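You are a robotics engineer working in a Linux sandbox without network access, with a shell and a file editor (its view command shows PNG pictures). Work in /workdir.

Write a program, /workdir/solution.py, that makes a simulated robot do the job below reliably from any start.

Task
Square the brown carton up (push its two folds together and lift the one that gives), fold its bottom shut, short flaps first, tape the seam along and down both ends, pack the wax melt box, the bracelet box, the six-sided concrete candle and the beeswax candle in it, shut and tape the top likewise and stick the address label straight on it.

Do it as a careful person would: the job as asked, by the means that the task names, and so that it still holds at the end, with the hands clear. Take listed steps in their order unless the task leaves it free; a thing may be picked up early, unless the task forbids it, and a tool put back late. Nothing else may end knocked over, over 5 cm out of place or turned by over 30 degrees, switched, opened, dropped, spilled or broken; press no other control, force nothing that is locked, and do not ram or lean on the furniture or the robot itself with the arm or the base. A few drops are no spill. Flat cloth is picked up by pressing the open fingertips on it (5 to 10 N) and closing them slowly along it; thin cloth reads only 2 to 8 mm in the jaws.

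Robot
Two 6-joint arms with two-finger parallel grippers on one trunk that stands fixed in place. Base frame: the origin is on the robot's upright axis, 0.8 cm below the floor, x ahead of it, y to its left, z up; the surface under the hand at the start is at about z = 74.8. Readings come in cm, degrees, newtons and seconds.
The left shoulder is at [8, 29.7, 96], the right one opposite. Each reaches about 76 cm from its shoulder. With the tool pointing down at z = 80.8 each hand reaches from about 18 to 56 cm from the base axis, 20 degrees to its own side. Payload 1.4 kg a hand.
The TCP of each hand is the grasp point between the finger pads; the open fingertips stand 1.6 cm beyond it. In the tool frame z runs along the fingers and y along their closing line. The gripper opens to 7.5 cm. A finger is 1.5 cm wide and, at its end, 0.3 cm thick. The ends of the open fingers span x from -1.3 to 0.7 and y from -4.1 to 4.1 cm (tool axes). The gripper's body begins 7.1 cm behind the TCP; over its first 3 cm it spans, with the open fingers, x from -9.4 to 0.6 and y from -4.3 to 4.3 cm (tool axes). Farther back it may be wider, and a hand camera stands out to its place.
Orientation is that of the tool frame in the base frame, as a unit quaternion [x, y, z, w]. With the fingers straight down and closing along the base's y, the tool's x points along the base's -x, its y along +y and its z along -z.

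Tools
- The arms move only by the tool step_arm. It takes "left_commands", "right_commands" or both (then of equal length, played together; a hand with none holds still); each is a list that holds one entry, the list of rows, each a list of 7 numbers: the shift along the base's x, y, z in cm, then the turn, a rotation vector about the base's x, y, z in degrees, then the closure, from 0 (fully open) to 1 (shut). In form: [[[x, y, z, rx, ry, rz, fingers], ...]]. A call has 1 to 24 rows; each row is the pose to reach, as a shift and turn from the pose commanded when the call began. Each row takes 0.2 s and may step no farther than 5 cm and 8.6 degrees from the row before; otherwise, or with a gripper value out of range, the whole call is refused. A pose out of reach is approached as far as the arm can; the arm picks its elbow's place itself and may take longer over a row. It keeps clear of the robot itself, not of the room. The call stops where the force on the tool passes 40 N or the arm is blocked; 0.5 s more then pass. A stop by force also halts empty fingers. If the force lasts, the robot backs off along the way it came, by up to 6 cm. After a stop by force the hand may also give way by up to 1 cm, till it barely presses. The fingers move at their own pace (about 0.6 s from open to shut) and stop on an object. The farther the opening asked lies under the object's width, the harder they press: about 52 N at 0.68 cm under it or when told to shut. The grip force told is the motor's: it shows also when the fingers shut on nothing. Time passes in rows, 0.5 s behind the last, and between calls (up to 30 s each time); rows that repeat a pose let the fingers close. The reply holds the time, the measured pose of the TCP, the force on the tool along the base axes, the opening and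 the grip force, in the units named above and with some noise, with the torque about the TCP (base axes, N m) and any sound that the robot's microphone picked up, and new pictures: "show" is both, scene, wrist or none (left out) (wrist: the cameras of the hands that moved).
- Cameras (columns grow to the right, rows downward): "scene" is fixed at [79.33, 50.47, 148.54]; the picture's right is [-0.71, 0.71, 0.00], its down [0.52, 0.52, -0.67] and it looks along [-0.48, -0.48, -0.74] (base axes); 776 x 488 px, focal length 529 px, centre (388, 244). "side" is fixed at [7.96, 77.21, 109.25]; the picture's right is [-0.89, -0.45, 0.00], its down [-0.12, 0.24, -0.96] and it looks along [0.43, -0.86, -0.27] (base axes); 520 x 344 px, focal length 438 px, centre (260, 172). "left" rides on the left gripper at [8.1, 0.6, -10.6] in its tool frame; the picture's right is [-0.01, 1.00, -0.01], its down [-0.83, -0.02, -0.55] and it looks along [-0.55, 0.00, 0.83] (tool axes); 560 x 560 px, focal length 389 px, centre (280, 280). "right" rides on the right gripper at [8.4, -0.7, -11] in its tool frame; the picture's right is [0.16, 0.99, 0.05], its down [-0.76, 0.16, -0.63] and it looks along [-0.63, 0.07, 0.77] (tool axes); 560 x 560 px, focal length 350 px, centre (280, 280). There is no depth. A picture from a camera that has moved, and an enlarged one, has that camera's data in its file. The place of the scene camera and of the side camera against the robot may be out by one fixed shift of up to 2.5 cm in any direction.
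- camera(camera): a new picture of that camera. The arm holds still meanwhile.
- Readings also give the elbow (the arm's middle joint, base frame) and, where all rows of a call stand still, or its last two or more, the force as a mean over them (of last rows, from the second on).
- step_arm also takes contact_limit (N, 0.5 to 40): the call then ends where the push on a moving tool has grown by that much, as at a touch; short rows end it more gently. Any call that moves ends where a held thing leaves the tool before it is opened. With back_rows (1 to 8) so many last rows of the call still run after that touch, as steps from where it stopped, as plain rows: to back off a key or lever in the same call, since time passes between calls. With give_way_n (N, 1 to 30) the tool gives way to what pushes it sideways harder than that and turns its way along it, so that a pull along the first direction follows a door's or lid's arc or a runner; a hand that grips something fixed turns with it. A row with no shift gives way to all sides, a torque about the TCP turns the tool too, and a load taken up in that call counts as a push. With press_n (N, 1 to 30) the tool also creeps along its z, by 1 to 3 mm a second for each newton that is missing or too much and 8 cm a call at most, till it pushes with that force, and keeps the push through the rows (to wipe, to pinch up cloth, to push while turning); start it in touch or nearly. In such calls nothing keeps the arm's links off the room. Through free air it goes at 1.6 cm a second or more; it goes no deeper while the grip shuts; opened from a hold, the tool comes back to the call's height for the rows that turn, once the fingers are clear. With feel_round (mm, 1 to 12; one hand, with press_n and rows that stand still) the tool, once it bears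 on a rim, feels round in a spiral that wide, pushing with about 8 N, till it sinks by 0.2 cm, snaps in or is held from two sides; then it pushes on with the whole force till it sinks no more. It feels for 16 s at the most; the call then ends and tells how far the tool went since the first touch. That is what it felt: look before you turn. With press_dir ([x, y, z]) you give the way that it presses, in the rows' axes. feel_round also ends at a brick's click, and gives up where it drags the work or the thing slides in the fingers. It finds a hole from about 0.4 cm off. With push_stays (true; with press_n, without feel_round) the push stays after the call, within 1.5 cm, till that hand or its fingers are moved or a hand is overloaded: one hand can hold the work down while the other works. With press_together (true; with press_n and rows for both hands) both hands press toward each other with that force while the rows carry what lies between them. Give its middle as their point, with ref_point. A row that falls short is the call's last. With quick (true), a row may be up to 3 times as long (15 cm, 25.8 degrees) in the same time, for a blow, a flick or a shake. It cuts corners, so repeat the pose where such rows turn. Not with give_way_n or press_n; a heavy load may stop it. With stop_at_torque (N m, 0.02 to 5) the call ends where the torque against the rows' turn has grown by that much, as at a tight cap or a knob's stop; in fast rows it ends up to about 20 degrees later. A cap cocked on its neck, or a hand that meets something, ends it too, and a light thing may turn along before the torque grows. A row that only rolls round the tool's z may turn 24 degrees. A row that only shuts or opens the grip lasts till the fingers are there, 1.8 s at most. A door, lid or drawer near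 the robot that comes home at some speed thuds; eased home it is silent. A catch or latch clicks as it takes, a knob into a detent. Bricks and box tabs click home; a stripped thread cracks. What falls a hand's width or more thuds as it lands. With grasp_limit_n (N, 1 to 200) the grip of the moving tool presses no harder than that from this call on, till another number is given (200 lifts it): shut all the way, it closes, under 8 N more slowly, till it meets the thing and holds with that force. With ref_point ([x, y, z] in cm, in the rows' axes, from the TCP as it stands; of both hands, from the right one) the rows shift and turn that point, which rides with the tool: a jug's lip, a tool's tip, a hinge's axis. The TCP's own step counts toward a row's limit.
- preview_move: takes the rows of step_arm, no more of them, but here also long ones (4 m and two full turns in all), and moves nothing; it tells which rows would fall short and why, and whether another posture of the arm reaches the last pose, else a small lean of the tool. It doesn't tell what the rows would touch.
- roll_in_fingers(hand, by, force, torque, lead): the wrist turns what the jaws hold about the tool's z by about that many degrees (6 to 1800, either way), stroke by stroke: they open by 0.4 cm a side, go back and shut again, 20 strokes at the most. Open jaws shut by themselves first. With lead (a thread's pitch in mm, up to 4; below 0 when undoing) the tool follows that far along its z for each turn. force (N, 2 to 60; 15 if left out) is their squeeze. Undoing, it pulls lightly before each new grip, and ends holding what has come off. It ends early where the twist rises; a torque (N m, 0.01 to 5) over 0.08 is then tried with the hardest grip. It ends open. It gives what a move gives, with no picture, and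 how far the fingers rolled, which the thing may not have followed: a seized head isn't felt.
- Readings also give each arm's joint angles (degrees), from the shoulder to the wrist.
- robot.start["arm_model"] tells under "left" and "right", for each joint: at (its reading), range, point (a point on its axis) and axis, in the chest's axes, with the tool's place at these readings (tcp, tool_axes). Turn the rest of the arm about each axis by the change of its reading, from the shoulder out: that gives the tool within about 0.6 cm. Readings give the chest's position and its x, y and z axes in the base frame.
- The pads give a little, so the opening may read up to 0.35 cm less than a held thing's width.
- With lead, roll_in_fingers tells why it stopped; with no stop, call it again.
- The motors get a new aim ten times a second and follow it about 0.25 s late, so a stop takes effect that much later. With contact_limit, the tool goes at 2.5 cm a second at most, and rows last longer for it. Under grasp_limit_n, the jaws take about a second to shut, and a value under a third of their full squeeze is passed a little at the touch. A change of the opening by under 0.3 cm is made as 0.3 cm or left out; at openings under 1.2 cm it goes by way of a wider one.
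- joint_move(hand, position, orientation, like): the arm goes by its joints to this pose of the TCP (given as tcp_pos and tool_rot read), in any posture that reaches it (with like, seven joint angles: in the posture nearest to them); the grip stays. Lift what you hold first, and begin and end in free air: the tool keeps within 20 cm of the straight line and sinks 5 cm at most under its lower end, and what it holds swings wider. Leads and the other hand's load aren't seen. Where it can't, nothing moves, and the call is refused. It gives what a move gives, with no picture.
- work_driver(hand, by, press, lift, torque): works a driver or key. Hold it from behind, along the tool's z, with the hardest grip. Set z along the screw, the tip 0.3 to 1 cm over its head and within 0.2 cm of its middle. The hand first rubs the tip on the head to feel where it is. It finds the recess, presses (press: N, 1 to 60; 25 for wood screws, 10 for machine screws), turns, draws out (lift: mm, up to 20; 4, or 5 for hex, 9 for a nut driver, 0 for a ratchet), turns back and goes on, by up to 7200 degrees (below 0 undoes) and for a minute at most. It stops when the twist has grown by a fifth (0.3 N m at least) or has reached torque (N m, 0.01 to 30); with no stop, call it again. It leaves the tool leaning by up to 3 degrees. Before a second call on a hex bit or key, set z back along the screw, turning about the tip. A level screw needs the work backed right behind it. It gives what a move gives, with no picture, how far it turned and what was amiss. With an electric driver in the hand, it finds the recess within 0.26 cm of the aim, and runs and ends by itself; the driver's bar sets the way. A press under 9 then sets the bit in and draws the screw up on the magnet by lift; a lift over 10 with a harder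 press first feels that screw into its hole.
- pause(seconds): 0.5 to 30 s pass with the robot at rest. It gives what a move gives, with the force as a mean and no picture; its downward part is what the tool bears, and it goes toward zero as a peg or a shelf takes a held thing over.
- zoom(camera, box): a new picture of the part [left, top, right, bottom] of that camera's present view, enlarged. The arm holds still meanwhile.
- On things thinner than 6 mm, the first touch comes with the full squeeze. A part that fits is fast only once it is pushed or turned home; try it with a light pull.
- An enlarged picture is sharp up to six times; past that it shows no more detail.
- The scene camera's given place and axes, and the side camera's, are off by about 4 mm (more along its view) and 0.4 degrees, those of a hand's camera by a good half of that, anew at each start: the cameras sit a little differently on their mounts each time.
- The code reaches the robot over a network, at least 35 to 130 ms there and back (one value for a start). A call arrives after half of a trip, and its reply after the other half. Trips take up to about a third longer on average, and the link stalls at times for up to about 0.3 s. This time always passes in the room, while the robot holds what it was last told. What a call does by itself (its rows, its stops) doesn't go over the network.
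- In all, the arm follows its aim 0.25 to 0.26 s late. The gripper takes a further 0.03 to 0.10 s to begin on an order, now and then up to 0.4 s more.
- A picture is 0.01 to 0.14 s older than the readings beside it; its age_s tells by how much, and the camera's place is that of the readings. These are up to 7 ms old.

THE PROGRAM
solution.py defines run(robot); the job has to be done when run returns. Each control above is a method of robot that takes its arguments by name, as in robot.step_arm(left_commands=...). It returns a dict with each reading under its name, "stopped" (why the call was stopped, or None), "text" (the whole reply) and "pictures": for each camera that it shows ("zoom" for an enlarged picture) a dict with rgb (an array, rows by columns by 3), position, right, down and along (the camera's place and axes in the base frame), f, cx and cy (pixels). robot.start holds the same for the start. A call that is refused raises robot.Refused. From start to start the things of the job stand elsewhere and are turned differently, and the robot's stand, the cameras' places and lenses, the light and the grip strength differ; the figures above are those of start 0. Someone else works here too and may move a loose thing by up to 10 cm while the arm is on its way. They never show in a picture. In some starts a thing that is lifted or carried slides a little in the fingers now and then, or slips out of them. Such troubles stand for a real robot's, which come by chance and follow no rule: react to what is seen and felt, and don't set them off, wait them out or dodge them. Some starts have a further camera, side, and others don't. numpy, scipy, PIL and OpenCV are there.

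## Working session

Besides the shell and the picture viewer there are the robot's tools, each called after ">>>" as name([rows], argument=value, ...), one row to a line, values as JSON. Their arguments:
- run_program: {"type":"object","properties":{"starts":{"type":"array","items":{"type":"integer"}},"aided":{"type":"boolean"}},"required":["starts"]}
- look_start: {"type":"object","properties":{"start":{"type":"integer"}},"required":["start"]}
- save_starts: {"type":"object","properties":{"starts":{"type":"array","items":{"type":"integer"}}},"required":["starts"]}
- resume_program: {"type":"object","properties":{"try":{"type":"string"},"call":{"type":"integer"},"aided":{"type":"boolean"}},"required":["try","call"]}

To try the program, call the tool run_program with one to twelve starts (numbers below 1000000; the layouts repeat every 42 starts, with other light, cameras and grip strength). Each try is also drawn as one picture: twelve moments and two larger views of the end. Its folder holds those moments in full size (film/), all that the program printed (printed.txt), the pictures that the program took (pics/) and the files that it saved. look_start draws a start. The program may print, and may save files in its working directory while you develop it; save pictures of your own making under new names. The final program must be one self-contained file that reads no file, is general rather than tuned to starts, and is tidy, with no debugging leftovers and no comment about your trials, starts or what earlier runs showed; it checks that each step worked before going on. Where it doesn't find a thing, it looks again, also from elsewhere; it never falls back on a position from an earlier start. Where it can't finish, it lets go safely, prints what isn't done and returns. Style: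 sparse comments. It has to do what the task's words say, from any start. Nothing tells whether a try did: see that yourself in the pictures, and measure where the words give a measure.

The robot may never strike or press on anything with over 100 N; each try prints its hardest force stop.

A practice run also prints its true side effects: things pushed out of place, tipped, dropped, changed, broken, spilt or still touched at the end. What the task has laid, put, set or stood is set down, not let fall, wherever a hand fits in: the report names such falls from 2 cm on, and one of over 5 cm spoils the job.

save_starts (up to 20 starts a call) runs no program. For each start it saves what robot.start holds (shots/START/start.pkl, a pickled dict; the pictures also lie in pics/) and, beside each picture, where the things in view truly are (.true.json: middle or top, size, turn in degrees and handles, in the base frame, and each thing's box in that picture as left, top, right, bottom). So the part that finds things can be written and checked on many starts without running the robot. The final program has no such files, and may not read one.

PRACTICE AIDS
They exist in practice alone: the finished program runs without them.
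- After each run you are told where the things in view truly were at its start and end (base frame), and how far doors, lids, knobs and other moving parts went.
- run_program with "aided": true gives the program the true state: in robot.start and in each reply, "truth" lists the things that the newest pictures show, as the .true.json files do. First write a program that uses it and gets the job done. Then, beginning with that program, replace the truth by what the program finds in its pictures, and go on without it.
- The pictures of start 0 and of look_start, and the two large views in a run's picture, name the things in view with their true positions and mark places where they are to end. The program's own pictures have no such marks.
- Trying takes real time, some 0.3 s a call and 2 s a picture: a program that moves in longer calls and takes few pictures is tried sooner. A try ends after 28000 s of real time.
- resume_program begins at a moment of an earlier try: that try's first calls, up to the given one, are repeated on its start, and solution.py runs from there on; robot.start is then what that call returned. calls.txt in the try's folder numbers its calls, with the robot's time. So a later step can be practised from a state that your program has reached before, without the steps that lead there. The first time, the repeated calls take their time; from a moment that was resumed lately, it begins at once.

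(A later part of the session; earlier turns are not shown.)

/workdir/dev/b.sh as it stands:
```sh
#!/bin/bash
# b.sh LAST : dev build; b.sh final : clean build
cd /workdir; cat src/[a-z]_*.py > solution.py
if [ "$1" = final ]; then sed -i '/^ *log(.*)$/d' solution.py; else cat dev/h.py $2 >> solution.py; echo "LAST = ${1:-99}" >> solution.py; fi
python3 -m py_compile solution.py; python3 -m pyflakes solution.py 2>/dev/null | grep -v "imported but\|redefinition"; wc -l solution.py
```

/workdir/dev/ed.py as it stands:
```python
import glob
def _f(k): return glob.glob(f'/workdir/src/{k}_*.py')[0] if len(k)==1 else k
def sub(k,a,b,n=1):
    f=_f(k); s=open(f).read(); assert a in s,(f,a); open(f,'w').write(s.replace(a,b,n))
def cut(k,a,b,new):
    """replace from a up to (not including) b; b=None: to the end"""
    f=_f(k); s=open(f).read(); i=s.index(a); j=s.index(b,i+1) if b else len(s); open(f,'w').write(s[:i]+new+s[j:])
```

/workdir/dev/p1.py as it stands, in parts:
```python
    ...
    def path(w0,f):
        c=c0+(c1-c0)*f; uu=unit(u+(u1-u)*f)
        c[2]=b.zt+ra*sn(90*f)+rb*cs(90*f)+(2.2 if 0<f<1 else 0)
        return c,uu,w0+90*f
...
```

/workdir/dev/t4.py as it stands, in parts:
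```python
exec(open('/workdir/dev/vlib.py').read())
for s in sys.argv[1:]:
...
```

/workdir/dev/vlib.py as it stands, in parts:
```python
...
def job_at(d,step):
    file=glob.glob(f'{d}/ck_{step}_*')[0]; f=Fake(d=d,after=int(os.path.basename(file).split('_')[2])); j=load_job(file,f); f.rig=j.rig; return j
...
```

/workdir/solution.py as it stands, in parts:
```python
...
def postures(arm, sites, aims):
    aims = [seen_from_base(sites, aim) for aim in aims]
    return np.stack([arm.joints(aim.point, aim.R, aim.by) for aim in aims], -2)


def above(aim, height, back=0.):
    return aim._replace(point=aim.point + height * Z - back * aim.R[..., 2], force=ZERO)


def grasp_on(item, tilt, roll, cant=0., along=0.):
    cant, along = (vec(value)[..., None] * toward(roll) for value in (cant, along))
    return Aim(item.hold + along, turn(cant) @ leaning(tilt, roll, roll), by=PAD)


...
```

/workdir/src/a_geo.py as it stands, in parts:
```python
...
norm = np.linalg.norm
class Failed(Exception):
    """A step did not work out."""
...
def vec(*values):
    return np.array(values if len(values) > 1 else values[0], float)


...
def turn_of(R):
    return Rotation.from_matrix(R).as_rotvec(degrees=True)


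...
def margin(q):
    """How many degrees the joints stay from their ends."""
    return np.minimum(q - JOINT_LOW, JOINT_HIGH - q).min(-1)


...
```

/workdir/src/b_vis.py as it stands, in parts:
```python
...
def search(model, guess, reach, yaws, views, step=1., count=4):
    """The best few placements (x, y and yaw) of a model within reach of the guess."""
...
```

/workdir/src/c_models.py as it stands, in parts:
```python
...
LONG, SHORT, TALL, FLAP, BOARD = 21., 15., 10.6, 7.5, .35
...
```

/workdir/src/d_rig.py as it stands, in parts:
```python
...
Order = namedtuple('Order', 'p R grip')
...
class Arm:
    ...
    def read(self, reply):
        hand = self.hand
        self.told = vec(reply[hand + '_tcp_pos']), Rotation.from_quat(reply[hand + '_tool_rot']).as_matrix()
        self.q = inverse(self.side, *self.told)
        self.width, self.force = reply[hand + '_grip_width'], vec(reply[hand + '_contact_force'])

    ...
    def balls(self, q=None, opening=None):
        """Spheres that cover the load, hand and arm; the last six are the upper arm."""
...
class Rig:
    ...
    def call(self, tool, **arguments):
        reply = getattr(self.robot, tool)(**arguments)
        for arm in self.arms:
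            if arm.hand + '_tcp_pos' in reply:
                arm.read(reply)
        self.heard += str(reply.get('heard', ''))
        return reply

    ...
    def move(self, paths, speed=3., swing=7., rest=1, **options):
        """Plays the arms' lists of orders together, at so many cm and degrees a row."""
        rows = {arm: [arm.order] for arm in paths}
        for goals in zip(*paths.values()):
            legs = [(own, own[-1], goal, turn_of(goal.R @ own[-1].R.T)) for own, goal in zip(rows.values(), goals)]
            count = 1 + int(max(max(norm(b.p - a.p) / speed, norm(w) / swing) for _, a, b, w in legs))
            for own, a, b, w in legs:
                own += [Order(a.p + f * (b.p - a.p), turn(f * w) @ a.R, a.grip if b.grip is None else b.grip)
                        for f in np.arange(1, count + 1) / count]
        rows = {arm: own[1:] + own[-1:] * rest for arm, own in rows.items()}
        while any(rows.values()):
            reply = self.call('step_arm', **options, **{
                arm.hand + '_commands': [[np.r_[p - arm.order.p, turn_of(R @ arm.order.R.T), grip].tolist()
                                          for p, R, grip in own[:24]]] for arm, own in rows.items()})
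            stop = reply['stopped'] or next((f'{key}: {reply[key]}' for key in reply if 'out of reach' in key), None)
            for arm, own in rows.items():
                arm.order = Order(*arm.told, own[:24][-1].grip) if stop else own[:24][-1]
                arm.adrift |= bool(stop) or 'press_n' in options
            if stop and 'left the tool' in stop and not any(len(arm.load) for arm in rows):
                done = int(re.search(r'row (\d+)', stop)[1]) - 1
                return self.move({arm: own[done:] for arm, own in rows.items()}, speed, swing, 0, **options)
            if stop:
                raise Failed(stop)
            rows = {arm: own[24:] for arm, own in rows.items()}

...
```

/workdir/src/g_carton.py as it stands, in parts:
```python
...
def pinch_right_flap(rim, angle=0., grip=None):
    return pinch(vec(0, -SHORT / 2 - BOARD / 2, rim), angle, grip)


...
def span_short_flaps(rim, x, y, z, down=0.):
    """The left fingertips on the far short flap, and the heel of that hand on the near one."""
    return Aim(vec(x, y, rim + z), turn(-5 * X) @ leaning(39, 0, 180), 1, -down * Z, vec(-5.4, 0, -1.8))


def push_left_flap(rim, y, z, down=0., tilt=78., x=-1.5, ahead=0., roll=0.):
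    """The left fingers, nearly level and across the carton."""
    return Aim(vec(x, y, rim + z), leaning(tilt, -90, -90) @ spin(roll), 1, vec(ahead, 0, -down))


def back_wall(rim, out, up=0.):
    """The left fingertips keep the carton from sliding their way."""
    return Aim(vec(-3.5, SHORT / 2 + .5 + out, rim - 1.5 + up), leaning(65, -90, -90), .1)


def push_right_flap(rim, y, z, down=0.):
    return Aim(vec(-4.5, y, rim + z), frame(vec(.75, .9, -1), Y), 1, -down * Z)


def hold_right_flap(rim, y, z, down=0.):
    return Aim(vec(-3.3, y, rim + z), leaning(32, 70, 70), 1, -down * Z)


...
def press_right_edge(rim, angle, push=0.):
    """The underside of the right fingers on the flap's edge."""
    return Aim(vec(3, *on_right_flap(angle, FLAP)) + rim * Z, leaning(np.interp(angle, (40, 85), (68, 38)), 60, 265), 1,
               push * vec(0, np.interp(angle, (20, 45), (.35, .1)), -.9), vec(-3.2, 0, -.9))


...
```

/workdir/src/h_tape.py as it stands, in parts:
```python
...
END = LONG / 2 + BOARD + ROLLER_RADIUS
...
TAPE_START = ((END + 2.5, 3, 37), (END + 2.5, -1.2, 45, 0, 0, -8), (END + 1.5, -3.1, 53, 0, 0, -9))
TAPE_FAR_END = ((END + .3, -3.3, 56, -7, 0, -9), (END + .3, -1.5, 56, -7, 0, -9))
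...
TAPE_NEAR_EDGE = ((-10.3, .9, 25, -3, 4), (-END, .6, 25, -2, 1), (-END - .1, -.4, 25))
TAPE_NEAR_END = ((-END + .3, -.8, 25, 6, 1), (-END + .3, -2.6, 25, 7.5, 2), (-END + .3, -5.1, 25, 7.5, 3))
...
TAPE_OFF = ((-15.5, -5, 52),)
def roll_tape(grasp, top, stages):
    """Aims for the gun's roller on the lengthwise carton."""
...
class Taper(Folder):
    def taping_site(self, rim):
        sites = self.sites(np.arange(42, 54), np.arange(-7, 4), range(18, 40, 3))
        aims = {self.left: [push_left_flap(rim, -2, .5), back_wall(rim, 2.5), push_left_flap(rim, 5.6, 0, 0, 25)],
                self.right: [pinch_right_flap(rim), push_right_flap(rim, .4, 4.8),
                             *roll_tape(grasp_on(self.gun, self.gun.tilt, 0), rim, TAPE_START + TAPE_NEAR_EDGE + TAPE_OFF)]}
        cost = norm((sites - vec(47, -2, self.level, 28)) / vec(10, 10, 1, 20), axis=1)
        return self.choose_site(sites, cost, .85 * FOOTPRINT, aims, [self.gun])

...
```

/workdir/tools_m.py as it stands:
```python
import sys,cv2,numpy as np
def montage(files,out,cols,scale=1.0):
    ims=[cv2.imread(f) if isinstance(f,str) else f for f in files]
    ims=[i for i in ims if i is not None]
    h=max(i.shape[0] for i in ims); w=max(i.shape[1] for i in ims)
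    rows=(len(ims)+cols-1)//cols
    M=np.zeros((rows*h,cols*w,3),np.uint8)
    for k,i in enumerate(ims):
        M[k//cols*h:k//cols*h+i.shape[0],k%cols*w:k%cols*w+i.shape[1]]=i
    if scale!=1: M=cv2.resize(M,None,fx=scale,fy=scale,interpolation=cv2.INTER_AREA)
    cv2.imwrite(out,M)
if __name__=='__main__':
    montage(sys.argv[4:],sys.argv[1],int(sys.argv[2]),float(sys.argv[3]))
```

```bash
cd /workdir && cat dev/vlib.py | head -60; cat dev/kin.py dev/t5.py; cat src/e_survey.py
```

```text
import pickle,sys,glob,time,os,json
sys.path.insert(0,'/workdir')
from tools_m import montage
for f in sorted(glob.glob('/workdir/src/[a-z]_*.py'))+['/workdir/dev/h.py']: exec(compile(open(f).read(),f,'exec'))
Rig.move=_move
def log(*a): print(DEV['n'],*a)
def bright(rgb):
    g=np.log(0.5)/np.log(np.clip(rgb.mean()/255,.1,.5)); return (255*(rgb[...,::-1]/255.)**g).astype(np.uint8)
def draw(v,shapes,tag='',screens=()):
    im=bright(v.rgb); im[~v.free]=im[~v.free]*[1,.6,.6]
    for shape in shapes:
        i,j,t=v.samples(shape,screens,5); V=corners(shape)
        for u in v.project(V[i]+t*(V[j]-V[i])): cv2.circle(im,tuple(int(a) for a in np.clip(u*8,-1e5,1e5)),7,(0,255,0),-1,cv2.LINE_AA,3)
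    cv2.putText(im,tag,(5,25),0,.8,(0,255,255),2); return im
def crop(v,shape,size=380,pad=12,tag=''):
    u=v.project(corners(shape)); c=(u.min(0)+u.max(0))/2; r=(u.max(0)-u.min(0)).max()/2+pad; k=size/2/r
    im=cv2.warpAffine(bright(v.rgb),np.array([[k,0,size/2-k*c[0]],[0,k,size/2-k*c[1]]]),(size,size),flags=cv2.INTER_CUBIC)
    i,j,t=v.samples(shape,(),7/k); V=corners(shape)
    for u in (v.project(V[i]+t*(V[j]-V[i]))-c)*k+size/2: cv2.circle(im,tuple(int(a) for a in np.clip(u*8,-1e5,1e5)),8,(0,255,0),-1,cv2.LINE_AA,3)
    cv2.putText(im,tag,(3,16),0,.5,(0,255,255),1); return im
def true_flat(T):
    C=T['brown carton']; c=vec(C['centre']); return vec(c[0],c[1],c[2]-.18,C['yaw'],2.1)
def records(d):
    L=[]
    with open(d+'/rec.pkl','rb') as g:
        while 1:
            try: L.append(pickle.load(g))
            except EOFError: return L
import functools
@functools.cache
def pic_files(d):
    F=sorted((f for f in glob.glob(d+'/pics/*.png') if '/000_' not in f),key=lambda f:int(os.path.basename(f).split('_')[0]))
    N=[x[0] for x in records(d) if x[1] in('camera','zoom')]; assert len(F)>=len(N),(len(F),len(N)); return dict(zip(N,F[len(F)-len(N):]))
class Fake:
    """Kinematic stand-in; with a run folder it replays that run's pictures and the readings before them."""
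    Refused=KeyError
    def __init__(s,start=None,d=None,after=0):
        s.d=d; s.start=start or (pickle.load(open(d+'/start.pkl','rb')) if not after else None); s.L=[x for x in records(d) if x[0]>after] if d else None; s.rig=None; s.truth={}
    def state(s):
        r={'stopped':None}
        if s.L is not None:
            for n,tool,k,x in s.L:
                if tool in('camera','zoom'): break
                r.update({a:b for a,b in x.items() if a.startswith(('left_','right_'))})
        return r
    def step_arm(s,**k):
        r=s.state()
        for a in s.rig.arms:
            if a.hand+'_commands' in k:
                rows=vec(k[a.hand+'_commands'][0]); assert np.isfinite(rows).all() and len(rows)<=24
                if s.L is None:
                    r.update({a.hand+'_tcp_pos':a.order.p+rows[-1,:3],a.hand+'_tool_rot':Rotation.from_matrix(turn(rows[-1,3:6])@a.order.R).as_quat(),a.hand+'_grip_width':7.5*(1-rows[-1,6]),a.hand+'_contact_force':ZERO})
        DEV['t']+=.2*len(rows)+.6; return r
    def pause(s,**k): return s.state()
    joint_move=pause
    def picture(s,name):
        if s.L is None: return {'pictures':{name:s.start['pictures']['scene' if name=='zoom' else name]}}
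        r=s.state()
        while s.L[0][1] not in('camera','zoom'): s.L.pop(0)
        n,tool,k,x=s.L.pop(0); DEV['n']=n
__name__='x'
exec(open('/workdir/dev/lay.py').read())
def kin(s):
    f=Fake(start=pickle.load(open(f'/workdir/runs/057_start{s}/start.pkl','rb'))); j=load_job(f'/tmp/job_{s}.pkl',f); j.rig.robot=f; f.rig=j.rig
    return j
Bench.recognise=lambda *a,**k:True
Rig.view=lambda *a:None
_take=Handler.take
Handler.take=lambda s,arm,th,w,*a:_take(s,arm,th,(-1,9),*a)
_coax=Handler.coax
def coax(s,g): _coax(s,g); g.x[:3]-=4*unit((g.x[:3]-shoulder(1))*[1,1,0])
Handler.coax=coax
def wt(s): s.carton.x[4]=90
Folder.watch_tube=wt
Folder.watch=lambda s,*arms:[s.rig.look(a,s.carton.x[:3]+rim_height(s.carton.x)*Z,32,50) for a in arms]
Handler.in_hand=lambda s,i,g:g
roller_state=lambda *a:()
miss=lambda *a:''
fit=lambda m,x,*a,**k:Fit(.6,x,None)
_sb=Rig.stand_by
_log=log
def log(*a):
    if a[0] not in('roller','refine','packed','tops','shrink','shift'): print(*a)
def mv(s,paths,*a,**k):
    fr=[f for f in traceback.extract_stack() if f.name not in ('mv','travel','grip','go','play')]
    m={arm.hand[0]:round(min(margin(inverse(arm.side,*o[:2])) for o in paths[arm])) for arm in paths}
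    _move(s,paths,*a,**k)
    (c1,r1),(c2,r2)=(arm.balls() for arm in s.arms); gap=(cdist(c1,c2)-r2-r1[:,None]).min()
    if min(m.values())<-1 or gap<1: print('  !',fr[-1].name,fr[-1].lineno,m,'gap %.1f'%gap)
Rig.move=mv
ims=[]
for s in []:
    j=kin(s); print('##',s,j.carton.x); t=time.time(); t0=DEV['t']
    S=[(j.screens(),(190,190,190)),(j.fixed,(0,0,0))]
    try:
        j.make_room()
        def sb(r,arm):
            j.carton.x[:4]=j.goal; _sb(r,arm)
        Rig.stand_by=sb
        j.drag(); Rig.stand_by=_sb; S+=[(j.screens(),(200,0,0))]; j.break_open(0); j.carton.x[4]=40; j.square()
        for st in j.STEPS[3:]: getattr(j,st)()
        S+=[(j.carton.shape,(0,0,255))]
    except Failed as e: print('FAILED',e,[f.name for f in traceback.extract_tb(e.__traceback__)])
    Rig.stand_by=_sb
    print(round(time.time()-t),round(DEV['t']-t0)); ims.append(top(S,s))

def upto(s,last):
    global log
    j=kin(s); L=log; log=lambda *a:None
    j.make_room()
    def sb(r,arm):
        j.carton.x[:4]=j.goal; _sb(r,arm)
    Rig.stand_by=sb; Rig.move=_move
    j.drag(); Rig.stand_by=_sb; j.break_open(0); j.carton.x[4]=40; j.square()
    for st in j.STEPS[3:last+1]: getattr(j,st)()
    log=L; Rig.move=mv
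    return j
__name__='x'
exec(open('/workdir/dev/lay.py').read())
def kin(s):
    f=Fake(start=pickle.load(open(f'/workdir/runs/057_start{s}/start.pkl','rb'))); j=load_job(f'/tmp/job_{s}.pkl',f); j.rig.robot=f; f.rig=j.rig
    return j
Bench.recognise=lambda *a,**k:True
Rig.view=lambda *a:None
_take=Handler.take
Handler.take=lambda s,arm,th,w,*a:_take(s,arm,th,(-1,9),*a)
_coax=Handler.coax
def coax(s,g): _coax(s,g); g.x[:3]-=4*unit((g.x[:3]-shoulder(1))*[1,1,0])
Handler.coax=coax
def wt(s): s.carton.x[4]=90
Folder.watch_tube=wt
Folder.watch=lambda s,*arms:[s.rig.look(a,s.carton.x[:3]+rim_height(s.carton.x)*Z,32,50) for a in arms]
Handler.in_hand=lambda s,i,g:g
roller_state=lambda *a:()
miss=lambda *a:''
fit=lambda m,x,*a,**k:Fit(.6,x,None)
_sb=Rig.stand_by
_log=log
def log(*a):
    if a[0] not in('roller','refine','packed','tops','shrink','shift'): print(*a)
def mv(s,paths,*a,**k):
    fr=[f for f in traceback.extract_stack() if f.name not in ('mv','travel','grip','go','play')]
    m={arm.hand[0]:round(min(margin(inverse(arm.side,*o[:2])) for o in paths[arm])) for arm in paths}
    _move(s,paths,*a,**k)
    (c1,r1),(c2,r2)=(arm.balls() for arm in s.arms); gap=(cdist(c1,c2)-r2-r1[:,None]).min()
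    if min(m.values())<-1 or gap<1: print('  !',fr[-1].name,fr[-1].lineno,m,'gap %.1f'%gap)
Rig.move=mv
ims=[]
for s in sys.argv[1:]:
    j=kin(s); print('##',s,j.carton.x); t=time.time(); t0=DEV['t']
    S=[(j.screens(),(190,190,190)),(j.fixed,(0,0,0))]
    try:
        j.make_room()
        def sb(r,arm):
            j.carton.x[:4]=j.goal; _sb(r,arm)
        Rig.stand_by=sb
        j.drag(); Rig.stand_by=_sb; S+=[(j.screens(),(200,0,0))]; j.break_open(0); j.carton.x[4]=40; j.square()
        for st in j.STEPS[3:]: getattr(j,st)()
        S+=[(j.carton.shape,(0,0,255))]
    except Failed as e: print('FAILED',e,[f.name for f in traceback.extract_tb(e.__traceback__)])
    Rig.stand_by=_sb
    print(round(time.time()-t),round(DEV['t']-t0)); ims.append(top(S,s))
montage(ims,'/workdir/view/a.png',3,1)


# ---------------------------------------------------------------- finding things

TABLE_LEVEL = 74.5
SURE = .5
GOODS = (('wax melt box', box_parts, (8.62, 5.27, 2.64), 180),
         ('bracelet box', box_parts, (7.61, 5.58, 3.04), 180),
         ('concrete candle', hex_parts, (5.77, 5., 4.31), 60),
         ('beeswax candle', pillar_parts, (4.21, 4.21, 7.6), 15))


class Thing:
    """A model, its parameters as last seen, how far they may be off, and the turns to try in a search."""

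    def __init__(self, name, model, x, spread, yaws):
        self.name, self.model, self.x, self.spread, self.yaws = name, model, vec(x), vec(spread), yaws
        self.held = self.grasp = None

    @property
    def shape(self):
        return self.model(self.x)

    @property
    def middle(self):
        points = corners(self.shape)
        return (points.min(0) + points.max(0)) / 2


class Good(Thing):
    """One of the things to pack. Like the gun, it is gripped across its y axis; discs cover it from above."""

    side, squeeze, weight, tilt, foot = 1, 14, 0., -5, 0.

    def __init__(self, name, parts, size, period, place):
        super().__init__(name, partial(rigid, parts(*size)), (*place, 0, 0, 0, 1),
                         (1, 1, 0, 8 * (period > 15), 0, 0, .04), range(0, period, 15))
        self.nominal, self.period, self.packed, self.restaged = vec(size), period, None, False

    length = property(lambda self: self.nominal[0] * self.x[6])
    width = property(lambda self: self.nominal[1] * self.x[6])
    height = property(lambda self: self.nominal[2] * self.x[6])
    hold = property(lambda self: (.75 * self.height - .3) * Z)

    @property
    def discs(self):
        if self.period < 180:
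            return vec([(0, 0, self.length / 2)])
        return vec([(end * self.length / 4, 0, .62 * self.width) for end in (-1, 1)])


class Gun(Thing):
    side, squeeze, weight, tilt, foot = -1, 200, 4., 43, 2.9
    period, width, height, hold = 360, 2., 5.7, vec(-5.1, -1.9, -1.2)
    discs = vec((-14, -1.9, 2), (-10, -1.9, 2.5), (-5, -1.9, 2.5), (3.7, .9, 5.4), (9, -3, 3), (13.5, -4, 2.5))

    def __init__(self, place):
        super().__init__('tape gun', partial(rigid, GUN_PARTS), (*place + self.foot * Z, 0, 0, 0, 1),
                         (1.5, 1.5, 0, 6, 0, 0, 0), range(-108, 109, 12))


class Bench:
    """What stands where, as the cameras tell it."""

    def __init__(self, robot):
        self.rig = Rig(robot, self.obstacles)
        self.left, self.right = self.rig.arms
        self.level, self.things = TABLE_LEVEL, []
        self.fixed = [cuboid(14, 120, -90, 90, 60, TABLE_LEVEL + 11), cuboid(62, 120, -50, 50, 60, TABLE_LEVEL + 30)]

    def obstacles(self, *but):
        return self.fixed + self.screens(*but)

    def screens(self, *but):
        return [solid for thing in self.things if not thing.held and thing not in but for solid in thing.shape]

    def on_table(self, x, y):
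        return vec(x, y, self.level)

    def survey(self):
        rig, views, overviews = self.rig, [], []
        for arm in rig.arms:
            rig.stand_by(rig.other(arm))
            postures = []
            for distance in (44, 38, 34, 32, 32, 32):
                views.append(rig.look(arm, self.on_table(45, 0), distance, 55, None, postures))
                postures.append(arm.q)
            for x, y in ((52, 24), (42, 48)):
                overviews.append(rig.look(arm, self.on_table(x, y * arm.side), 42, 65))
        rig.stand_by(self.right)
        views.append(rig.scene(self.on_table(47, 0), 26))
        overviews += [rig.scene(self.on_table(47, y), radius) for y, radius in ((34, 28), (-36, 28), (0, 70))]
        self.find_carton(views)
        for view in overviews:
            view.put(view.locate())
        self.find_table([views[0], views[6], *overviews[1::2], overviews[-1]])
        self.gun = Gun(self.on_table(50, -35))
        self.feeder = Thing('label', feeder_shape, (50, -42, self.level + 7.5, 0), (1.5, 1.5, .2, 6), range(-96, 97, 12))
        self.goods = [Good(*good, self.on_table(48, 27)) for good in GOODS]
        self.find_all(self.right, [self.gun, self.feeder], (28, 28), [*overviews[2:4], overviews[5]], views)
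        self.find_all(self.left, self.goods, (28, 35), [views[0], *overviews[:2], overviews[4]], views[1:])
        self.fixed, self.gun_home = furniture_shape(self.table), self.gun.x[:4].copy()

    def find_table(self, views):
        guesses = search(table_shape, (*self.on_table(26, 0), 0), vec(14, 28), range(-12, 13, 2), views, 2, 8)
        found = best_fit(table_shape, guesses, (3, 3, 0, 3), views, window=2)
        log('table', found.evidence, found.x)
        if found.evidence < .4:
            raise Failed('the table was not found')
        self.table = found.x

    def inset(self, points):
        """How far the points lie inside the free part of the table."""
        local = (points - self.table[:3]) @ spin(self.table[3])
        return np.minimum(22.5 - abs(local[..., 0] - 22.5), TABLE_WIDTH / 2 - abs(local[..., 1]))

    def find_all(self, arm, things, reach, views, further=()):
        """Searches round the things' places, takes the surest first, and looks from elsewhere for the rest."""
        missing = list(things)
        for _ in range(4):
            found, screens = [], self.screens(*missing)
            for thing in missing:
                for x in search(thing.model, thing.x, vec(reach), thing.yaws, views, thing.spread[0], 7):
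                    best = sorted([*views, *further], key=lambda view: -len(view.support(thing.model(x))))[:5]
                    found.append((fit(thing.model, x, thing.spread, best, thing.spread[0], screens), thing))
            for result, thing in sorted(found, key=lambda item: -item[0].evidence):
                if thing in missing and result.evidence > SURE and self.vacant(thing, result.x):
                    log(thing.name, round(result.evidence, 2), result.x, miss(thing, result.x))
                    thing.x = result.x
                    missing.remove(thing)
                    self.things += [thing] * (thing not in self.things)
            if not missing:
                return
            spots = missing[0].x[:2] + vec(reach) * self.rig.random.uniform(-.6, .6, (4, 2))
            views, further = [self.rig.look(arm, self.on_table(*spot), 36) for spot in spots], views
        raise Failed(f'the {missing[0].name} was not found')

    def vacant(self, thing, x):
        return clearance(corners(thing.model(x)[:1]).mean(0)[None], 0, self.screens(thing, self.carton)) > .5

    def recognise(self, thing, views, reach=0):
        """Updates the thing's place if the views show it there or within reach."""
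        guesses = [thing.x]
        if reach:
            guesses += search(thing.model, thing.x, reach, thing.yaws, views, thing.spread[0], 3)
        spread = thing.spread * (np.arange(len(thing.x)) < 5)
        found = best_fit(thing.model, guesses, spread, views, screens=self.screens(thing))
        log('see', thing.name, round(found.evidence, 2), found.x, miss(thing, found.x))
        if found.evidence < SURE - .05 or not self.vacant(thing, found.x):
            return False
        thing.x = found.x
        return True

    def find(self, arm, thing, distance=28.):
        """Looks at the thing anew, since it may have been moved."""
        views = [self.rig.look(arm, thing.middle, distance)]
        if not self.recognise(thing, views, 13):
            self.find_all(arm, [thing], (21, 21), views + [self.rig.scene(thing.middle, 22)])
        return views

    def find_carton(self, views):
        """Finds the flat carton, which also serves as the pattern for calibrating arms and cameras."""
        def sight(view, guesses, window):
            return best_fit(lying_carton, guesses, (3, 3, 1, 5, 0), [view], window=window, slack=12)

        guess, best = vec(*self.on_table(45, 5), -90, FLAT), Fit(0, None, None)
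        for view in views[::6] + views[1::3]:
            found = sight(view, search(lying_carton, guess, (21, 28), range(-88, 90, 8), [view], 2, 3), 2)
            best = max(best, found, key=lambda found: found.evidence)
            if best.evidence > .55:
                break
        x = best.x
        sightings = [sight(view, search(lying_carton, x, 7, (-6, 0, 6), [view], 1.5, 2), 1.5) for view in views]
        x = self.calibrate(x, views, sightings)
        reverse = x + vec(*SHORT * toward(x[3]), 180, 0)
        if evidence(lying_carton(reverse), views) > evidence(lying_carton(x), views) + .02:
            x = reverse
        log('rev', evidence(lying_carton(reverse), views), evidence(lying_carton(x), views), vec([s.evidence for s in sightings]))
        x = self.calibrate(x, views, [sight(view, [x], .7) for view in views])
        self.level = x[2]
        self.carton = Thing('carton', lying_carton, x, (1.5, 1.5, 0, 5, 0), range(-30, 31, 6))
        self.things = [self.carton]

    def calibrate(self, guess, views, sightings):
        """Sets the errors of arms and cameras under which the sightings agree, and returns what they show."""
        rig = self.rig

        def marks(x, place):
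            points = upright([vec([-10, -12, 0], [-10, 12, 0], [25, 12, 0], [25, -12, 0], [7, 0, 15])], x)[0]
            return (points - place[0]) @ place[1]

        def residuals(state):
            rig.left.error, rig.right.error = state[:36].reshape(2, -1) * ARM_ERROR
            rig.scene_error = state[36:42] * SCENE_ERROR
            x[:4] = guess[:4] + 10 * state[42:]
            misses = vec([(marks(x, view.locate()) - points).ravel() for view, points in seen]) / .35
            size = dot(misses, misses)[:, None] / 40 + 1e-9
            return np.r_[state, (misses * np.sqrt(np.log1p(size) / size)).ravel()]

        seen = [(view, marks(found.x, found.places[0])) for view, found in zip(views, sightings) if found.evidence > .3]
        if len(seen) < 9:
            raise Failed('the carton was not found')
        x = guess.copy()
        r = residuals(least_squares(residuals, np.zeros(46), ftol=1e-3).x)
        log('calibrated', x, len(seen), norm(r[:42]), norm(r[46:].reshape(-1, 15), axis=1).round(1))
        for view in views:
            view.put(view.locate())
        return x
```

```bash
cd /workdir && cat > /tmp/a.py <<'EOF'
exec(open('/workdir/dev/vlib.py').read())
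j=job_at('/workdir/runs/071_start12',12)
arm=j.right; arm.error*=0; j.left.error*=0
g=grasp_on(j.gun,43,0)
for rim in (11.3,18.5):
  for pitch in (25,30):
    near=[(a,b,pitch) for a,b,*_ in TAPE_NEAR_EDGE+TAPE_NEAR_END]
    print('rim',rim,'pitch',pitch)
    for yaw in (24,30,36,42):
        s=''
        for x,y in ((46,-2),(48,-4),(48,-1),(50,-4),(50,-1),(52,-4),(52,-1)):
            site=vec(x,y,j.level,yaw)
            q=postures(arm,site,roll_tape(g,rim,tuple(near)+TAPE_OFF+TAPE_START+TAPE_FAR_END))
            c,r=arm.balls(q); d=norm(c[:,-7:]-c[:,-15:-14],axis=2).min()
            ql=postures(j.left,site,[push_left_flap(rim,-2,.5),push_left_flap(rim,11,6.4,0,62),push_left_flap(rim,5.6,0,0,25)]+([span_short_flaps(rim,.3,1.5,9),span_short_flaps(rim,-1.3,1.5,0)] if rim<15 else [back_wall(rim,2.5)]))
            qr=postures(arm,site,[above(hold_right_flap(rim,-4.8,3),0,4),push_right_flap(rim,.4,4.8)]+[press_right_edge(rim,0)]*(rim<15))
            s+=f' | {x},{y}: d{d:.1f} m{margin(q).min():.0f} l{margin(ql).min():.0f} r{margin(qr).min():.0f}'
        print(yaw,s)
EOF
python3 /tmp/a.py; sed -n 60,100p dev/vlib.py
```

```text
rim 11.3 pitch 25
24  | 46,-2: d9.5 m-26 l1 r14 | 48,-4: d8.3 m-17 l1 r19 | 48,-1: d10.7 m-24 l-2 r13 | 50,-4: d9.2 m-14 l-1 r15 | 50,-1: d11.5 m-19 l-4 r14 | 52,-4: d10.4 m-10 l-3 r10 | 52,-1: d12.5 m-15 l-6 r11
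30  | 46,-2: d6.8 m-8 l9 r16 | 48,-4: d6.5 m2 l9 r12 | 48,-1: d8.6 m-8 l6 r13 | 50,-4: d8.0 m5 l7 r7 | 50,-1: d9.9 m-4 l4 r7 | 52,-4: d9.6 m9 l5 r-0 | 52,-1: d11.3 m0 l2 r-1
36  | 46,-2: d5.7 m9 l9 r9 | 48,-4: d6.2 m8 l14 r3 | 48,-1: d7.8 m11 l12 r4 | 50,-4: d7.6 m9 l4 r-15 | 50,-1: d9.1 m11 l12 r-5 | 52,-4: d9.1 m-15 l-15 r-20 | 52,-1: d10.5 m-16 l10 r-19
42  | 46,-2: d6.1 m0 l7 r0 | 48,-4: d7.5 m-5 l-0 r-19 | 48,-1: d7.8 m4 l10 r-18 | 50,-4: d8.7 m-15 l-16 r-24 | 50,-1: d9.3 m-16 l11 r-23 | 52,-4: d9.7 m-20 l-19 r-29 | 52,-1: d10.4 m-21 l-3 r-28
rim 11.3 pitch 30
24  | 46,-2: d10.9 m-20 l1 r14 | 48,-4: d9.8 m-12 l1 r19 | 48,-1: d12.3 m-17 l-2 r13 | 50,-4: d10.8 m-8 l-1 r15 | 50,-1: d13.1 m-13 l-4 r14 | 52,-4: d12.0 m-5 l-3 r10 | 52,-1: d14.0 m-9 l-6 r11
30  | 46,-2: d8.3 m-4 l9 r16 | 48,-4: d8.0 m4 l9 r12 | 48,-1: d10.2 m-3 l6 r13 | 50,-4: d9.5 m8 l7 r7 | 50,-1: d11.4 m1 l4 r7 | 52,-4: d11.0 m12 l5 r-0 | 52,-1: d12.7 m5 l2 r-1
36  | 46,-2: d7.2 m11 l9 r9 | 48,-4: d7.6 m9 l14 r3 | 48,-1: d9.3 m13 l12 r4 | 50,-4: d9.1 m11 l4 r-15 | 50,-1: d10.6 m11 l12 r-5 | 52,-4: d10.4 m-15 l-15 r-20 | 52,-1: d12.0 m-16 l10 r-19
42  | 46,-2: d7.4 m1 l7 r0 | 48,-4: d8.1 m-4 l-0 r-19 | 48,-1: d9.0 m5 l10 r-18 | 50,-4: d9.2 m-15 l-16 r-24 | 50,-1: d10.1 m-16 l11 r-23 | 52,-4: d10.4 m-20 l-19 r-29 | 52,-1: d11.2 m-21 l-3 r-28
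rim 18.5 pitch 25
24  | 46,-2: d11.5 m-13 l11 r6 | 48,-4: d10.1 m-6 l17 r1 | 48,-1: d12.8 m-12 l15 r2 | 50,-4: d11.0 m-4 l21 r-6 | 50,-1: d13.4 m-9 l19 r-6 | 52,-4: d12.0 m-1 l23 r-17 | 52,-1: d14.1 m-7 l24 r-17
30  | 46,-2: d8.1 m2 l7 r-2 | 48,-4: d7.3 m9 l13 r-9 | 48,-1: d10.2 m2 l10 r-10 | 50,-4: d8.7 m-0 l17 r-21 | 50,-1: d11.2 m-14 l14 r-19 | 52,-4: d10.1 m-17 l21 r-22 | 52,-1: d12.4 m-18 l19 r-21
36  | 46,-2: d6.1 m-4 l4 r-12 | 48,-4: d6.5 m-10 l10 r-24 | 48,-1: d8.2 m-15 l7 r-22 | 50,-4: d7.9 m-18 l14 r-26 | 50,-1: d9.6 m-19 l11 r-24 | 52,-4: d9.2 m-22 l18 r-27 | 52,-1: d11.0 m-23 l15 r-25
42  | 46,-2: d6.3 m-17 l3 r-26 | 48,-4: d7.0 m-21 l9 r-29 | 48,-1: d7.8 m-19 l5 r-27 | 50,-4: d7.8 m-23 l13 r-31 | 50,-1: d8.8 m-24 l9 r-29 | 52,-4: d8.6 m-28 l17 r-32 | 52,-1: d9.6 m-28 l13 r-31
rim 18.5 pitch 30
24  | 46,-2: d13.7 m-7 l11 r6 | 48,-4: d12.2 m-0 l17 r1 | 48,-1: d14.9 m-5 l15 r2 | 50,-4: d13.0 m3 l21 r-6 | 50,-1: d15.6 m-2 l19 r-6 | 52,-4: d14.0 m2 l23 r-17 | 52,-1: d16.3 m-7 l24 r-17
30  | 46,-2: d10.2 m6 l7 r-2 | 48,-4: d9.5 m9 l13 r-9 | 48,-1: d12.1 m7 l10 r-10 | 50,-4: d10.7 m-0 l17 r-21 | 50,-1: d13.0 m-14 l14 r-19 | 52,-4: d12.0 m-17 l21 r-22 | 52,-1: d14.1 m-18 l19 r-21
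36  | 46,-2: d8.3 m-2 l4 r-12 | 48,-4: d8.2 m-8 l10 r-24 | 48,-1: d10.2 m-15 l7 r-22 | 50,-4: d9.4 m-18 l14 r-26 | 50,-1: d11.3 m-19 l11 r-24 | 52,-4: d10.4 m-22 l18 r-27 | 52,-1: d12.4 m-23 l15 r-25
42  | 46,-2: d7.6 m-15 l3 r-26 | 48,-4: d7.8 m-20 l9 r-29 | 48,-1: d9.0 m-19 l5 r-27 | 50,-4: d8.7 m-23 l13 r-31 | 50,-1: d9.9 m-24 l9 r-29 | 52,-4: d9.2 m-28 l17 r-32 | 52,-1: d10.7 m-28 l13 r-31
        n,tool,k,x=s.L.pop(0); DEV['n']=n
        for t in x.get('truth',[]): DEV['truth'][t['name']]=t; DEV['seen'][t['name']]=n
        return {**r,'pictures':{name:{**x['pictures'][name],'rgb':cv2.imread(pic_files(s.d)[n])[...,::-1].copy()}}}
    def camera(s,camera): return s.picture(camera)
    def zoom(s,**k): return s.picture('zoom')
def fake_job(**k):
    f=Fake(**k); j=Job(f); f.rig=j.rig; return j
def job_at(d,step):
    file=glob.glob(f'{d}/ck_{step}_*')[0]; f=Fake(d=d,after=int(os.path.basename(file).split('_')[2])); j=load_job(file,f); f.rig=j.rig; return j
def views_at(d,step,calls):
    """The job as of a checkpoint, and the views of the given picture calls."""
    j=job_at(d,step); V=[]; R=records(d)
    for c in calls:
        for n,tool,k,x in R:
            if n<c:
                for a in j.rig.arms:
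                    if a.hand+'_tcp_pos' in x: a.read(x)
        j.rig.robot.L=[x for x in R if x[0]>=c]; n,tool,k,x=j.rig.robot.L[0]
        V.append(j.rig.scene(vec(45,0,80),20) if tool=='zoom' else j.rig.view(getattr(j,k['camera'])))
    return j,V
```

```bash
cd /workdir && grep -h "snap" runs/06[89]*/log.txt | grep roll: | wc -l; for d in runs/06[89]*; do grep -A1 "snap" $d/log.txt | grep roller | cut -c1-110; done; cat > /tmp/e.py <<'EOF'
import sys; sys.path.insert(0,'/workdir/dev')
from ed import *
cut('d','''        while any(rows.values()):
            reply = self.call('step_arm\'''','''    def grip(self''','''        shortfall = 0
        while any(rows.values()):
            reply = self.call('step_arm', **options, **{
                arm.hand + '_commands': [[np.r_[p - arm.order.p, turn_of(R @ arm.order.R.T), grip].tolist()
                                          for p, R, grip in own[:24]]] for arm, own in rows.items()})
            stop, short, done = reply['stopped'], ''.join(reply[key] for key in reply if 'out of reach' in key), 24
            if stop and 'left the tool' in stop and not any(len(arm.load) for arm in rows):
                for arm, own in rows.items():
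                    arm.order, arm.adrift = Order(*arm.told, own[:24][-1].grip), True
                return self.move({arm: own[row_named(stop) - 1:] for arm, own in rows.items()}, speed, swing, 0, **options)
            if short and not stop:
                done, shortfall = row_named(short), shortfall + 1
                stop = short if shortfall > 3 else None
            for arm, own in rows.items():
                arm.order = Order(*arm.told, own[:24][-1].grip) if stop else own[:done][-1]
                arm.adrift |= bool(stop or short) or 'press_n' in options
            if stop:
                raise Failed(stop)
            rows = {arm: own[done:] for arm, own in rows.items()}

''')
sub('d','''class Arm:''','''def row_named(text):
    return int(re.search(r'row (\\d+)', text)[1])


class Arm:''')
sub('d','''        if alone:
            return gap
''','''        camera, upper_arm = centres[..., -15:-14, :], centres[..., -7:, :]
        gap = np.minimum(gap, norm(camera - upper_arm, axis=-1).min(-1) - 7)
        if alone:
            return gap
''')
sub('h','''(-2, 40, 4.5), (-5.5, 33, 4.5), (-9, 27, 4.5), (-9, 27, 1)))
TAPE_NEAR_EDGE = ((-10.3, .9, 25, -3, 4), (-END, .6, 25, -2, 1), (-END - .1, -.4, 25))
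TAPE_NEAR_END = ((-END + .3, -.8, 25, 6, 1), (-END + .3, -2.6, 25, 7.5, 2), (-END + .3, -5.1, 25, 7.5, 3))''','''(-2, 40, 4.5), (-5.5, 35, 4.5), (-9, 31, 4.5), (-9, 31, 1)))
TAPE_NEAR_EDGE = ((-10.3, .9, 30, -3, 4), (-END, .6, 30, -2, 1), (-END - .1, -.4, 30))
TAPE_NEAR_END = ((-END + .3, -.8, 30, 6, 1), (-END + .3, -2.6, 30, 7.5, 2), (-END + .3, -5.1, 30, 7.5, 3))''')
cut('h','''        aims = {self.left: [push_left_flap(rim, -2, .5)''','''        cost = norm((sites - vec(47''','''        counter = span_short_flaps(rim, 0, 1.5, 0) if rim < TALL + 2 else back_wall(rim, 2.5)
        stages = TAPE_START + TAPE_NEAR_EDGE + TAPE_NEAR_END + TAPE_OFF
        aims = {self.left: [push_left_flap(rim, -2, .5), counter, push_left_flap(rim, 5.6, 0, 0, 25)],
                self.right: [pinch_right_flap(rim), push_right_flap(rim, .4, 4.8), hold_right_flap(rim, -4, 1),
                             *roll_tape(grasp_on(self.gun, self.gun.tilt, 0), rim, stages)]}
''')
EOF
python3 /tmp/e.py && dev/b.sh 13; cat > /tmp/a.py <<'EOF'
exec(open('/workdir/dev/vlib.py').read())
for d in ('071_start12','069_start3','069_start7','068_start4','068_start9','068_start16','069_start15'):
    try: j=job_at('/workdir/runs/'+d,12 if '071' in d else 5)
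    except IndexError: continue
    j.things=[j.carton,j.feeder]
    for rim in (18.2,11.05): j.taping_site(rim)
EOF
python3 /tmp/a.py;  grep -h -A1 "== 5" runs/06[89]*/log.txt | grep site
```

```text
9
210 438s roller [-11.3  -0.2  -5.6] 49 true [-12.4   2.2  -5.9] 50 -2 90 f [ 7  2 -3] [-0.6  0.8 -0.6]
254 504s roller [-11.3  -0.5  -5.5] 49 true [-12.6   1.4  -6.1] 51 -2 88 f [ 8  3 -4] [-0.6  0.9 -0.4]
274 553s roller [-11.4  -0.1  -5.4] 49 true [-12.4   0.6  -6.3] 51 -2 88 f [ 9  3 -5] [-0.3  0.7 -0.4]
231 482s roller [-11.4  -0.3  -5.4] 49 true [-12.4   1.1  -6.5] 52 1 90 f [ 7  2 -3] [-0.4  0.8 -0.2]
210 443s roller [-11.6  -0.2  -6. ] 49 true [-12.3   1.7  -6.1] 50 -2 89 f [ 8  2 -3] [-0.5  0.7 -0.8]
219 459s roller [-11.   -0.1  -5.1] 49 true [-12.6   1.8  -6.1] 51 -5 88 f [ 8  2 -4] [-0.2  0.6 -0.2]
263 529s roller [-11.   -0.3  -5.4] 49 true [-12.5   1.4  -5.9] 51 -4 88 f [ 7  2 -3] [-0.1  0.7 -0.3]
274 555s roller [-11.3  -0.2  -5.5] 49 true [-12.3   1.   -6.2] 51 -3 87 f [ 8  2 -3] [-0.4  0.7 -0.4]
232 488s roller [-11.3  -0.2  -5.1] 49 true [-12.3   1.2  -6. ] 51 -4 88 f [ 7  2 -3] [-0.4  0.7 -0. ]
2067 solution.py
464 site [48.   -3.   73.77 30.  ] flaw 0.0 cost 0.2 [32. 12. 33.] [54. 43. 13. 27. 30. 29. 15. 15. 15. 15. 15. 10. 15.]
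464 site [49.   -3.   73.77 33.  ] flaw 0.0 cost 0.3 [29. 10. 47.] [60. 41. 23. 25. 33. 33. 15. 15. 15. 15. 13. 10. 25.]
184 site [47.   -2.   75.03 30.  ] flaw 0.0 cost 0.1 [28.  9. 35.] [50. 44.  9. 30. 27. 26. 18. 17. 17. 17. 14.  9. 15.]
184 site [49.   -2.   75.03 33.  ] flaw 0.0 cost 0.3 [27. 14. 49.] [58. 44. 17. 27. 31. 30. 17. 17. 16. 15. 13. 10. 25.]
195 site [47.   -4.   73.41 30.  ] flaw 0.2 cost 0.2 [28.  8. 39.] [50. 41.  8. 29. 28. 27. 17. 11. 13. 16. 16. 12.  9.]
195 site [48.   -3.   73.41 33.  ] flaw 0.0 cost 0.3 [22. 13. 53.] [61. 44. 18. 27. 31. 30. 17. 16. 15. 15. 13. 10. 22.]
195 site [48.   -3.   73.45 30.  ] flaw 0.0 cost 0.2 [32. 12. 35.] [55. 43. 14. 26. 29. 28. 15. 14. 14. 14. 14. 10. 16.]
195 site [49.   -3.   73.45 33.  ] flaw 0.0 cost 0.3 [27. 14. 49.] [60. 41. 24. 24. 33. 32. 15. 15. 15. 15. 13. 10. 26.]
154 site [47.   -3.   74.71 30.  ] flaw 0.0 cost 0.1 [30. 11. 32.] [55. 44. 15. 27. 26. 25. 15. 15. 15. 15. 14. 10. 14.]
154 site [49.   -2.   74.71 33.  ] flaw 0.1 cost 0.3 [30. 11. 46.] [62. 42. 24. 26. 29. 28. 15. 15. 14. 14. 11.  9. 26.]
176 site [47.   -3.   74.64 30.  ] flaw 0.0 cost 0.1 [31. 12. 35.] [56. 44. 15. 27. 30. 29. 15. 15. 15. 15. 15. 11. 15.]
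176 site [49.   -2.   74.64 33.  ] flaw 0.0 cost 0.3 [27. 11. 49.] [60. 42. 24. 26. 33. 32. 15. 15. 15. 15. 12. 10. 27.]
140 site [48.   -2.   73.85 30.  ] flaw 0.0 cost 0.1 [30. 10. 34.] [51. 42. 10. 25. 28. 26. 13. 13. 13. 13. 13.  9. 16.]
140 site [49.   -2.   73.85 33.  ] flaw 0.0 cost 0.3 [27. 12. 48.] [61. 40. 20. 23. 32. 31. 13. 13. 13. 13. 12. 10. 25.]
131 271s site [47.   -2.   73.73 30.  ] flaw 0.0 cost 0.1 [29.  9. 34.] [55. 44. 28. 28. 27. 12. 12. 10. 19.]
176 341s site [47.   -2.   74.64 30.  ] flaw 0.0 cost 0.1 [29. 11. 35.] [56. 44. 28. 29. 28. 12. 12. 12. 19.]
195 385s site [48.   -2.   73.45 30.  ] flaw 0.0 cost 0.1 [31. 11. 35.] [55. 43. 27. 28. 26. 12. 11. 11. 20.]
154 319s site [47.   -2.   74.71 30.  ] flaw 0.0 cost 0.1 [29. 10. 33.] [55. 44. 28. 25. 23. 13. 12. 12. 18.]
131 274s site [47.   -2.   73.77 30.  ] flaw 0.0 cost 0.1 [29.  9. 34.] [55. 44. 28. 28. 27. 12. 12. 10. 18.]
140 289s site [48.   -2.   73.85 30.  ] flaw 0.0 cost 0.1 [30. 10. 34.] [51. 42. 25. 28. 26. 10. 10. 10. 16.]
184 362s site [47.   -2.   75.03 30.  ] flaw 0.0 cost 0.1 [28.  9. 35.] [50. 44. 30. 27. 26. 14. 14. 13. 15.]
195 378s site [48.   -3.   73.41 30.  ] flaw 0.0 cost 0.2 [29.  9. 38.] [49. 41. 29. 28. 26. 14. 14. 14. 13.]
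154 323s site [47.   -2.   74.74 30.  ] flaw 0.0 cost 0.1 [29. 11. 32.] [55. 44. 28. 25. 23. 13. 12. 12. 18.]
```

>>> resume_program(try="069_start12", call=420, aided=true)

```text
start 12: the program ran to its end; ended at 1091 s after 120 calls; force stops 0; side effects: none; picture: runs/072_start12/film.png
truly, at the start (base frame, cm): brown carton middle [50.4, 17.7, 74.2], turned -124.0 degrees; wax melt box middle [55.1, 44.9, 75.3], turned -83.0 degrees; brown carton inside top [46.5, 20.3, 81.8], turned -124.0 degrees; bracelet box middle [67.8, 42.5, 75.5], turned -145.0 degrees; six-sided concrete candle middle [68.4, 34.1, 76.1], turned 65.0 degrees; beeswax candle middle [48.0, 52.2, 77.8], turned -32.0 degrees; address label middle [51.3, -36.8, 81.5], turned -96.0 degrees; brown carton right bottom flap middle [33.1, 7.5, 74.4], turned to -0.0 degrees (shut 90.0, open 0.0); brown carton back bottom flap middle [34.5, 10.3, 75.1], turned to 0.0 degrees (shut 90.0, open 0.0); brown carton right wall middle [40.4, 2.7, 74.4], turned to 2.0 degrees (shut 90.0, open 0.0); brown carton back wall middle [42.1, 5.2, 75.1], turned to 178.0 degrees (shut 90.0, open 0.0); brown carton left bottom flap middle [44.8, 25.0, 74.8], turned to 0.0 degrees (shut 90.0, open 0.0); brown carton right top flap middle [47.7, -2.2, 74.4], turned to -0.0 degrees (shut 90.0, open 0.0); brown carton front bottom flap middle [42.8, 22.7, 74.2], turned to 0.0 degrees (shut 90.0, open 0.0); brown carton back top flap middle [49.7, 0.1, 75.1], turned to 0.0 degrees (shut 90.0, open 0.0); red tape gun middle [45.5, -20.4, 76.9], turned 5.0 degrees
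truly, at the end (base frame, cm): brown carton middle [42.8, 4.9, 79.5], turned 37.0 degrees; address label middle [48.4, -4.7, 85.0], turned -48.0 degrees; red tape gun middle [33.0, -35.5, 76.9], turned -78.0 degrees; label feeder middle [53.8, -37.0, 77.7], turned -96.0 degrees; brown carton left wall middle [38.9, -7.6, 79.5], turned to 89.8 degrees (shut 90.0, open 0.0); brown carton left top flap middle [42.0, -5.3, 84.4], turned to 90.0 degrees (shut 90.0, open 0.0)
truly, parts that move: brown carton right bottom flap turns from 90 (shut) to 0 (open) degrees: -0 at the start, -0 to 90 on the way, 89.7 at the end; brown carton back bottom flap turns from 90 (shut) to 0 (open) degrees: 0 at the start, 0 to 90.3 on the way, 90.2 at the end; brown carton right wall turns from 90 (shut) to 0 (open) degrees: 2 at the start, 2 to 89.8 on the way, 89.8 at the end; brown carton back wall turns from 90 (shut) to 0 (open) degrees: 178 at the start, 90.2 to 178 on the way, 90.2 at the end; brown carton left bottom flap turns from 90 (shut) to 0 (open) degrees: 0 at the start, 0 to 90 on the way, 89.9 at the end; brown carton right top flap turns from 90 (shut) to 0 (open) degrees: -0 at the start, -0 to 92.4 on the way, 90 at the end; brown carton front bottom flap turns from 90 (shut) to 0 (open) degrees: 0 at the start, 0 to 90.3 on the way, 90.1 at the end; brown carton back top flap turns from 90 (shut) to 0 (open) degrees: 0 at the start, -2.3 to 90.3 on the way, 90.3 at the end
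cpu 10 s, 237 MB
```

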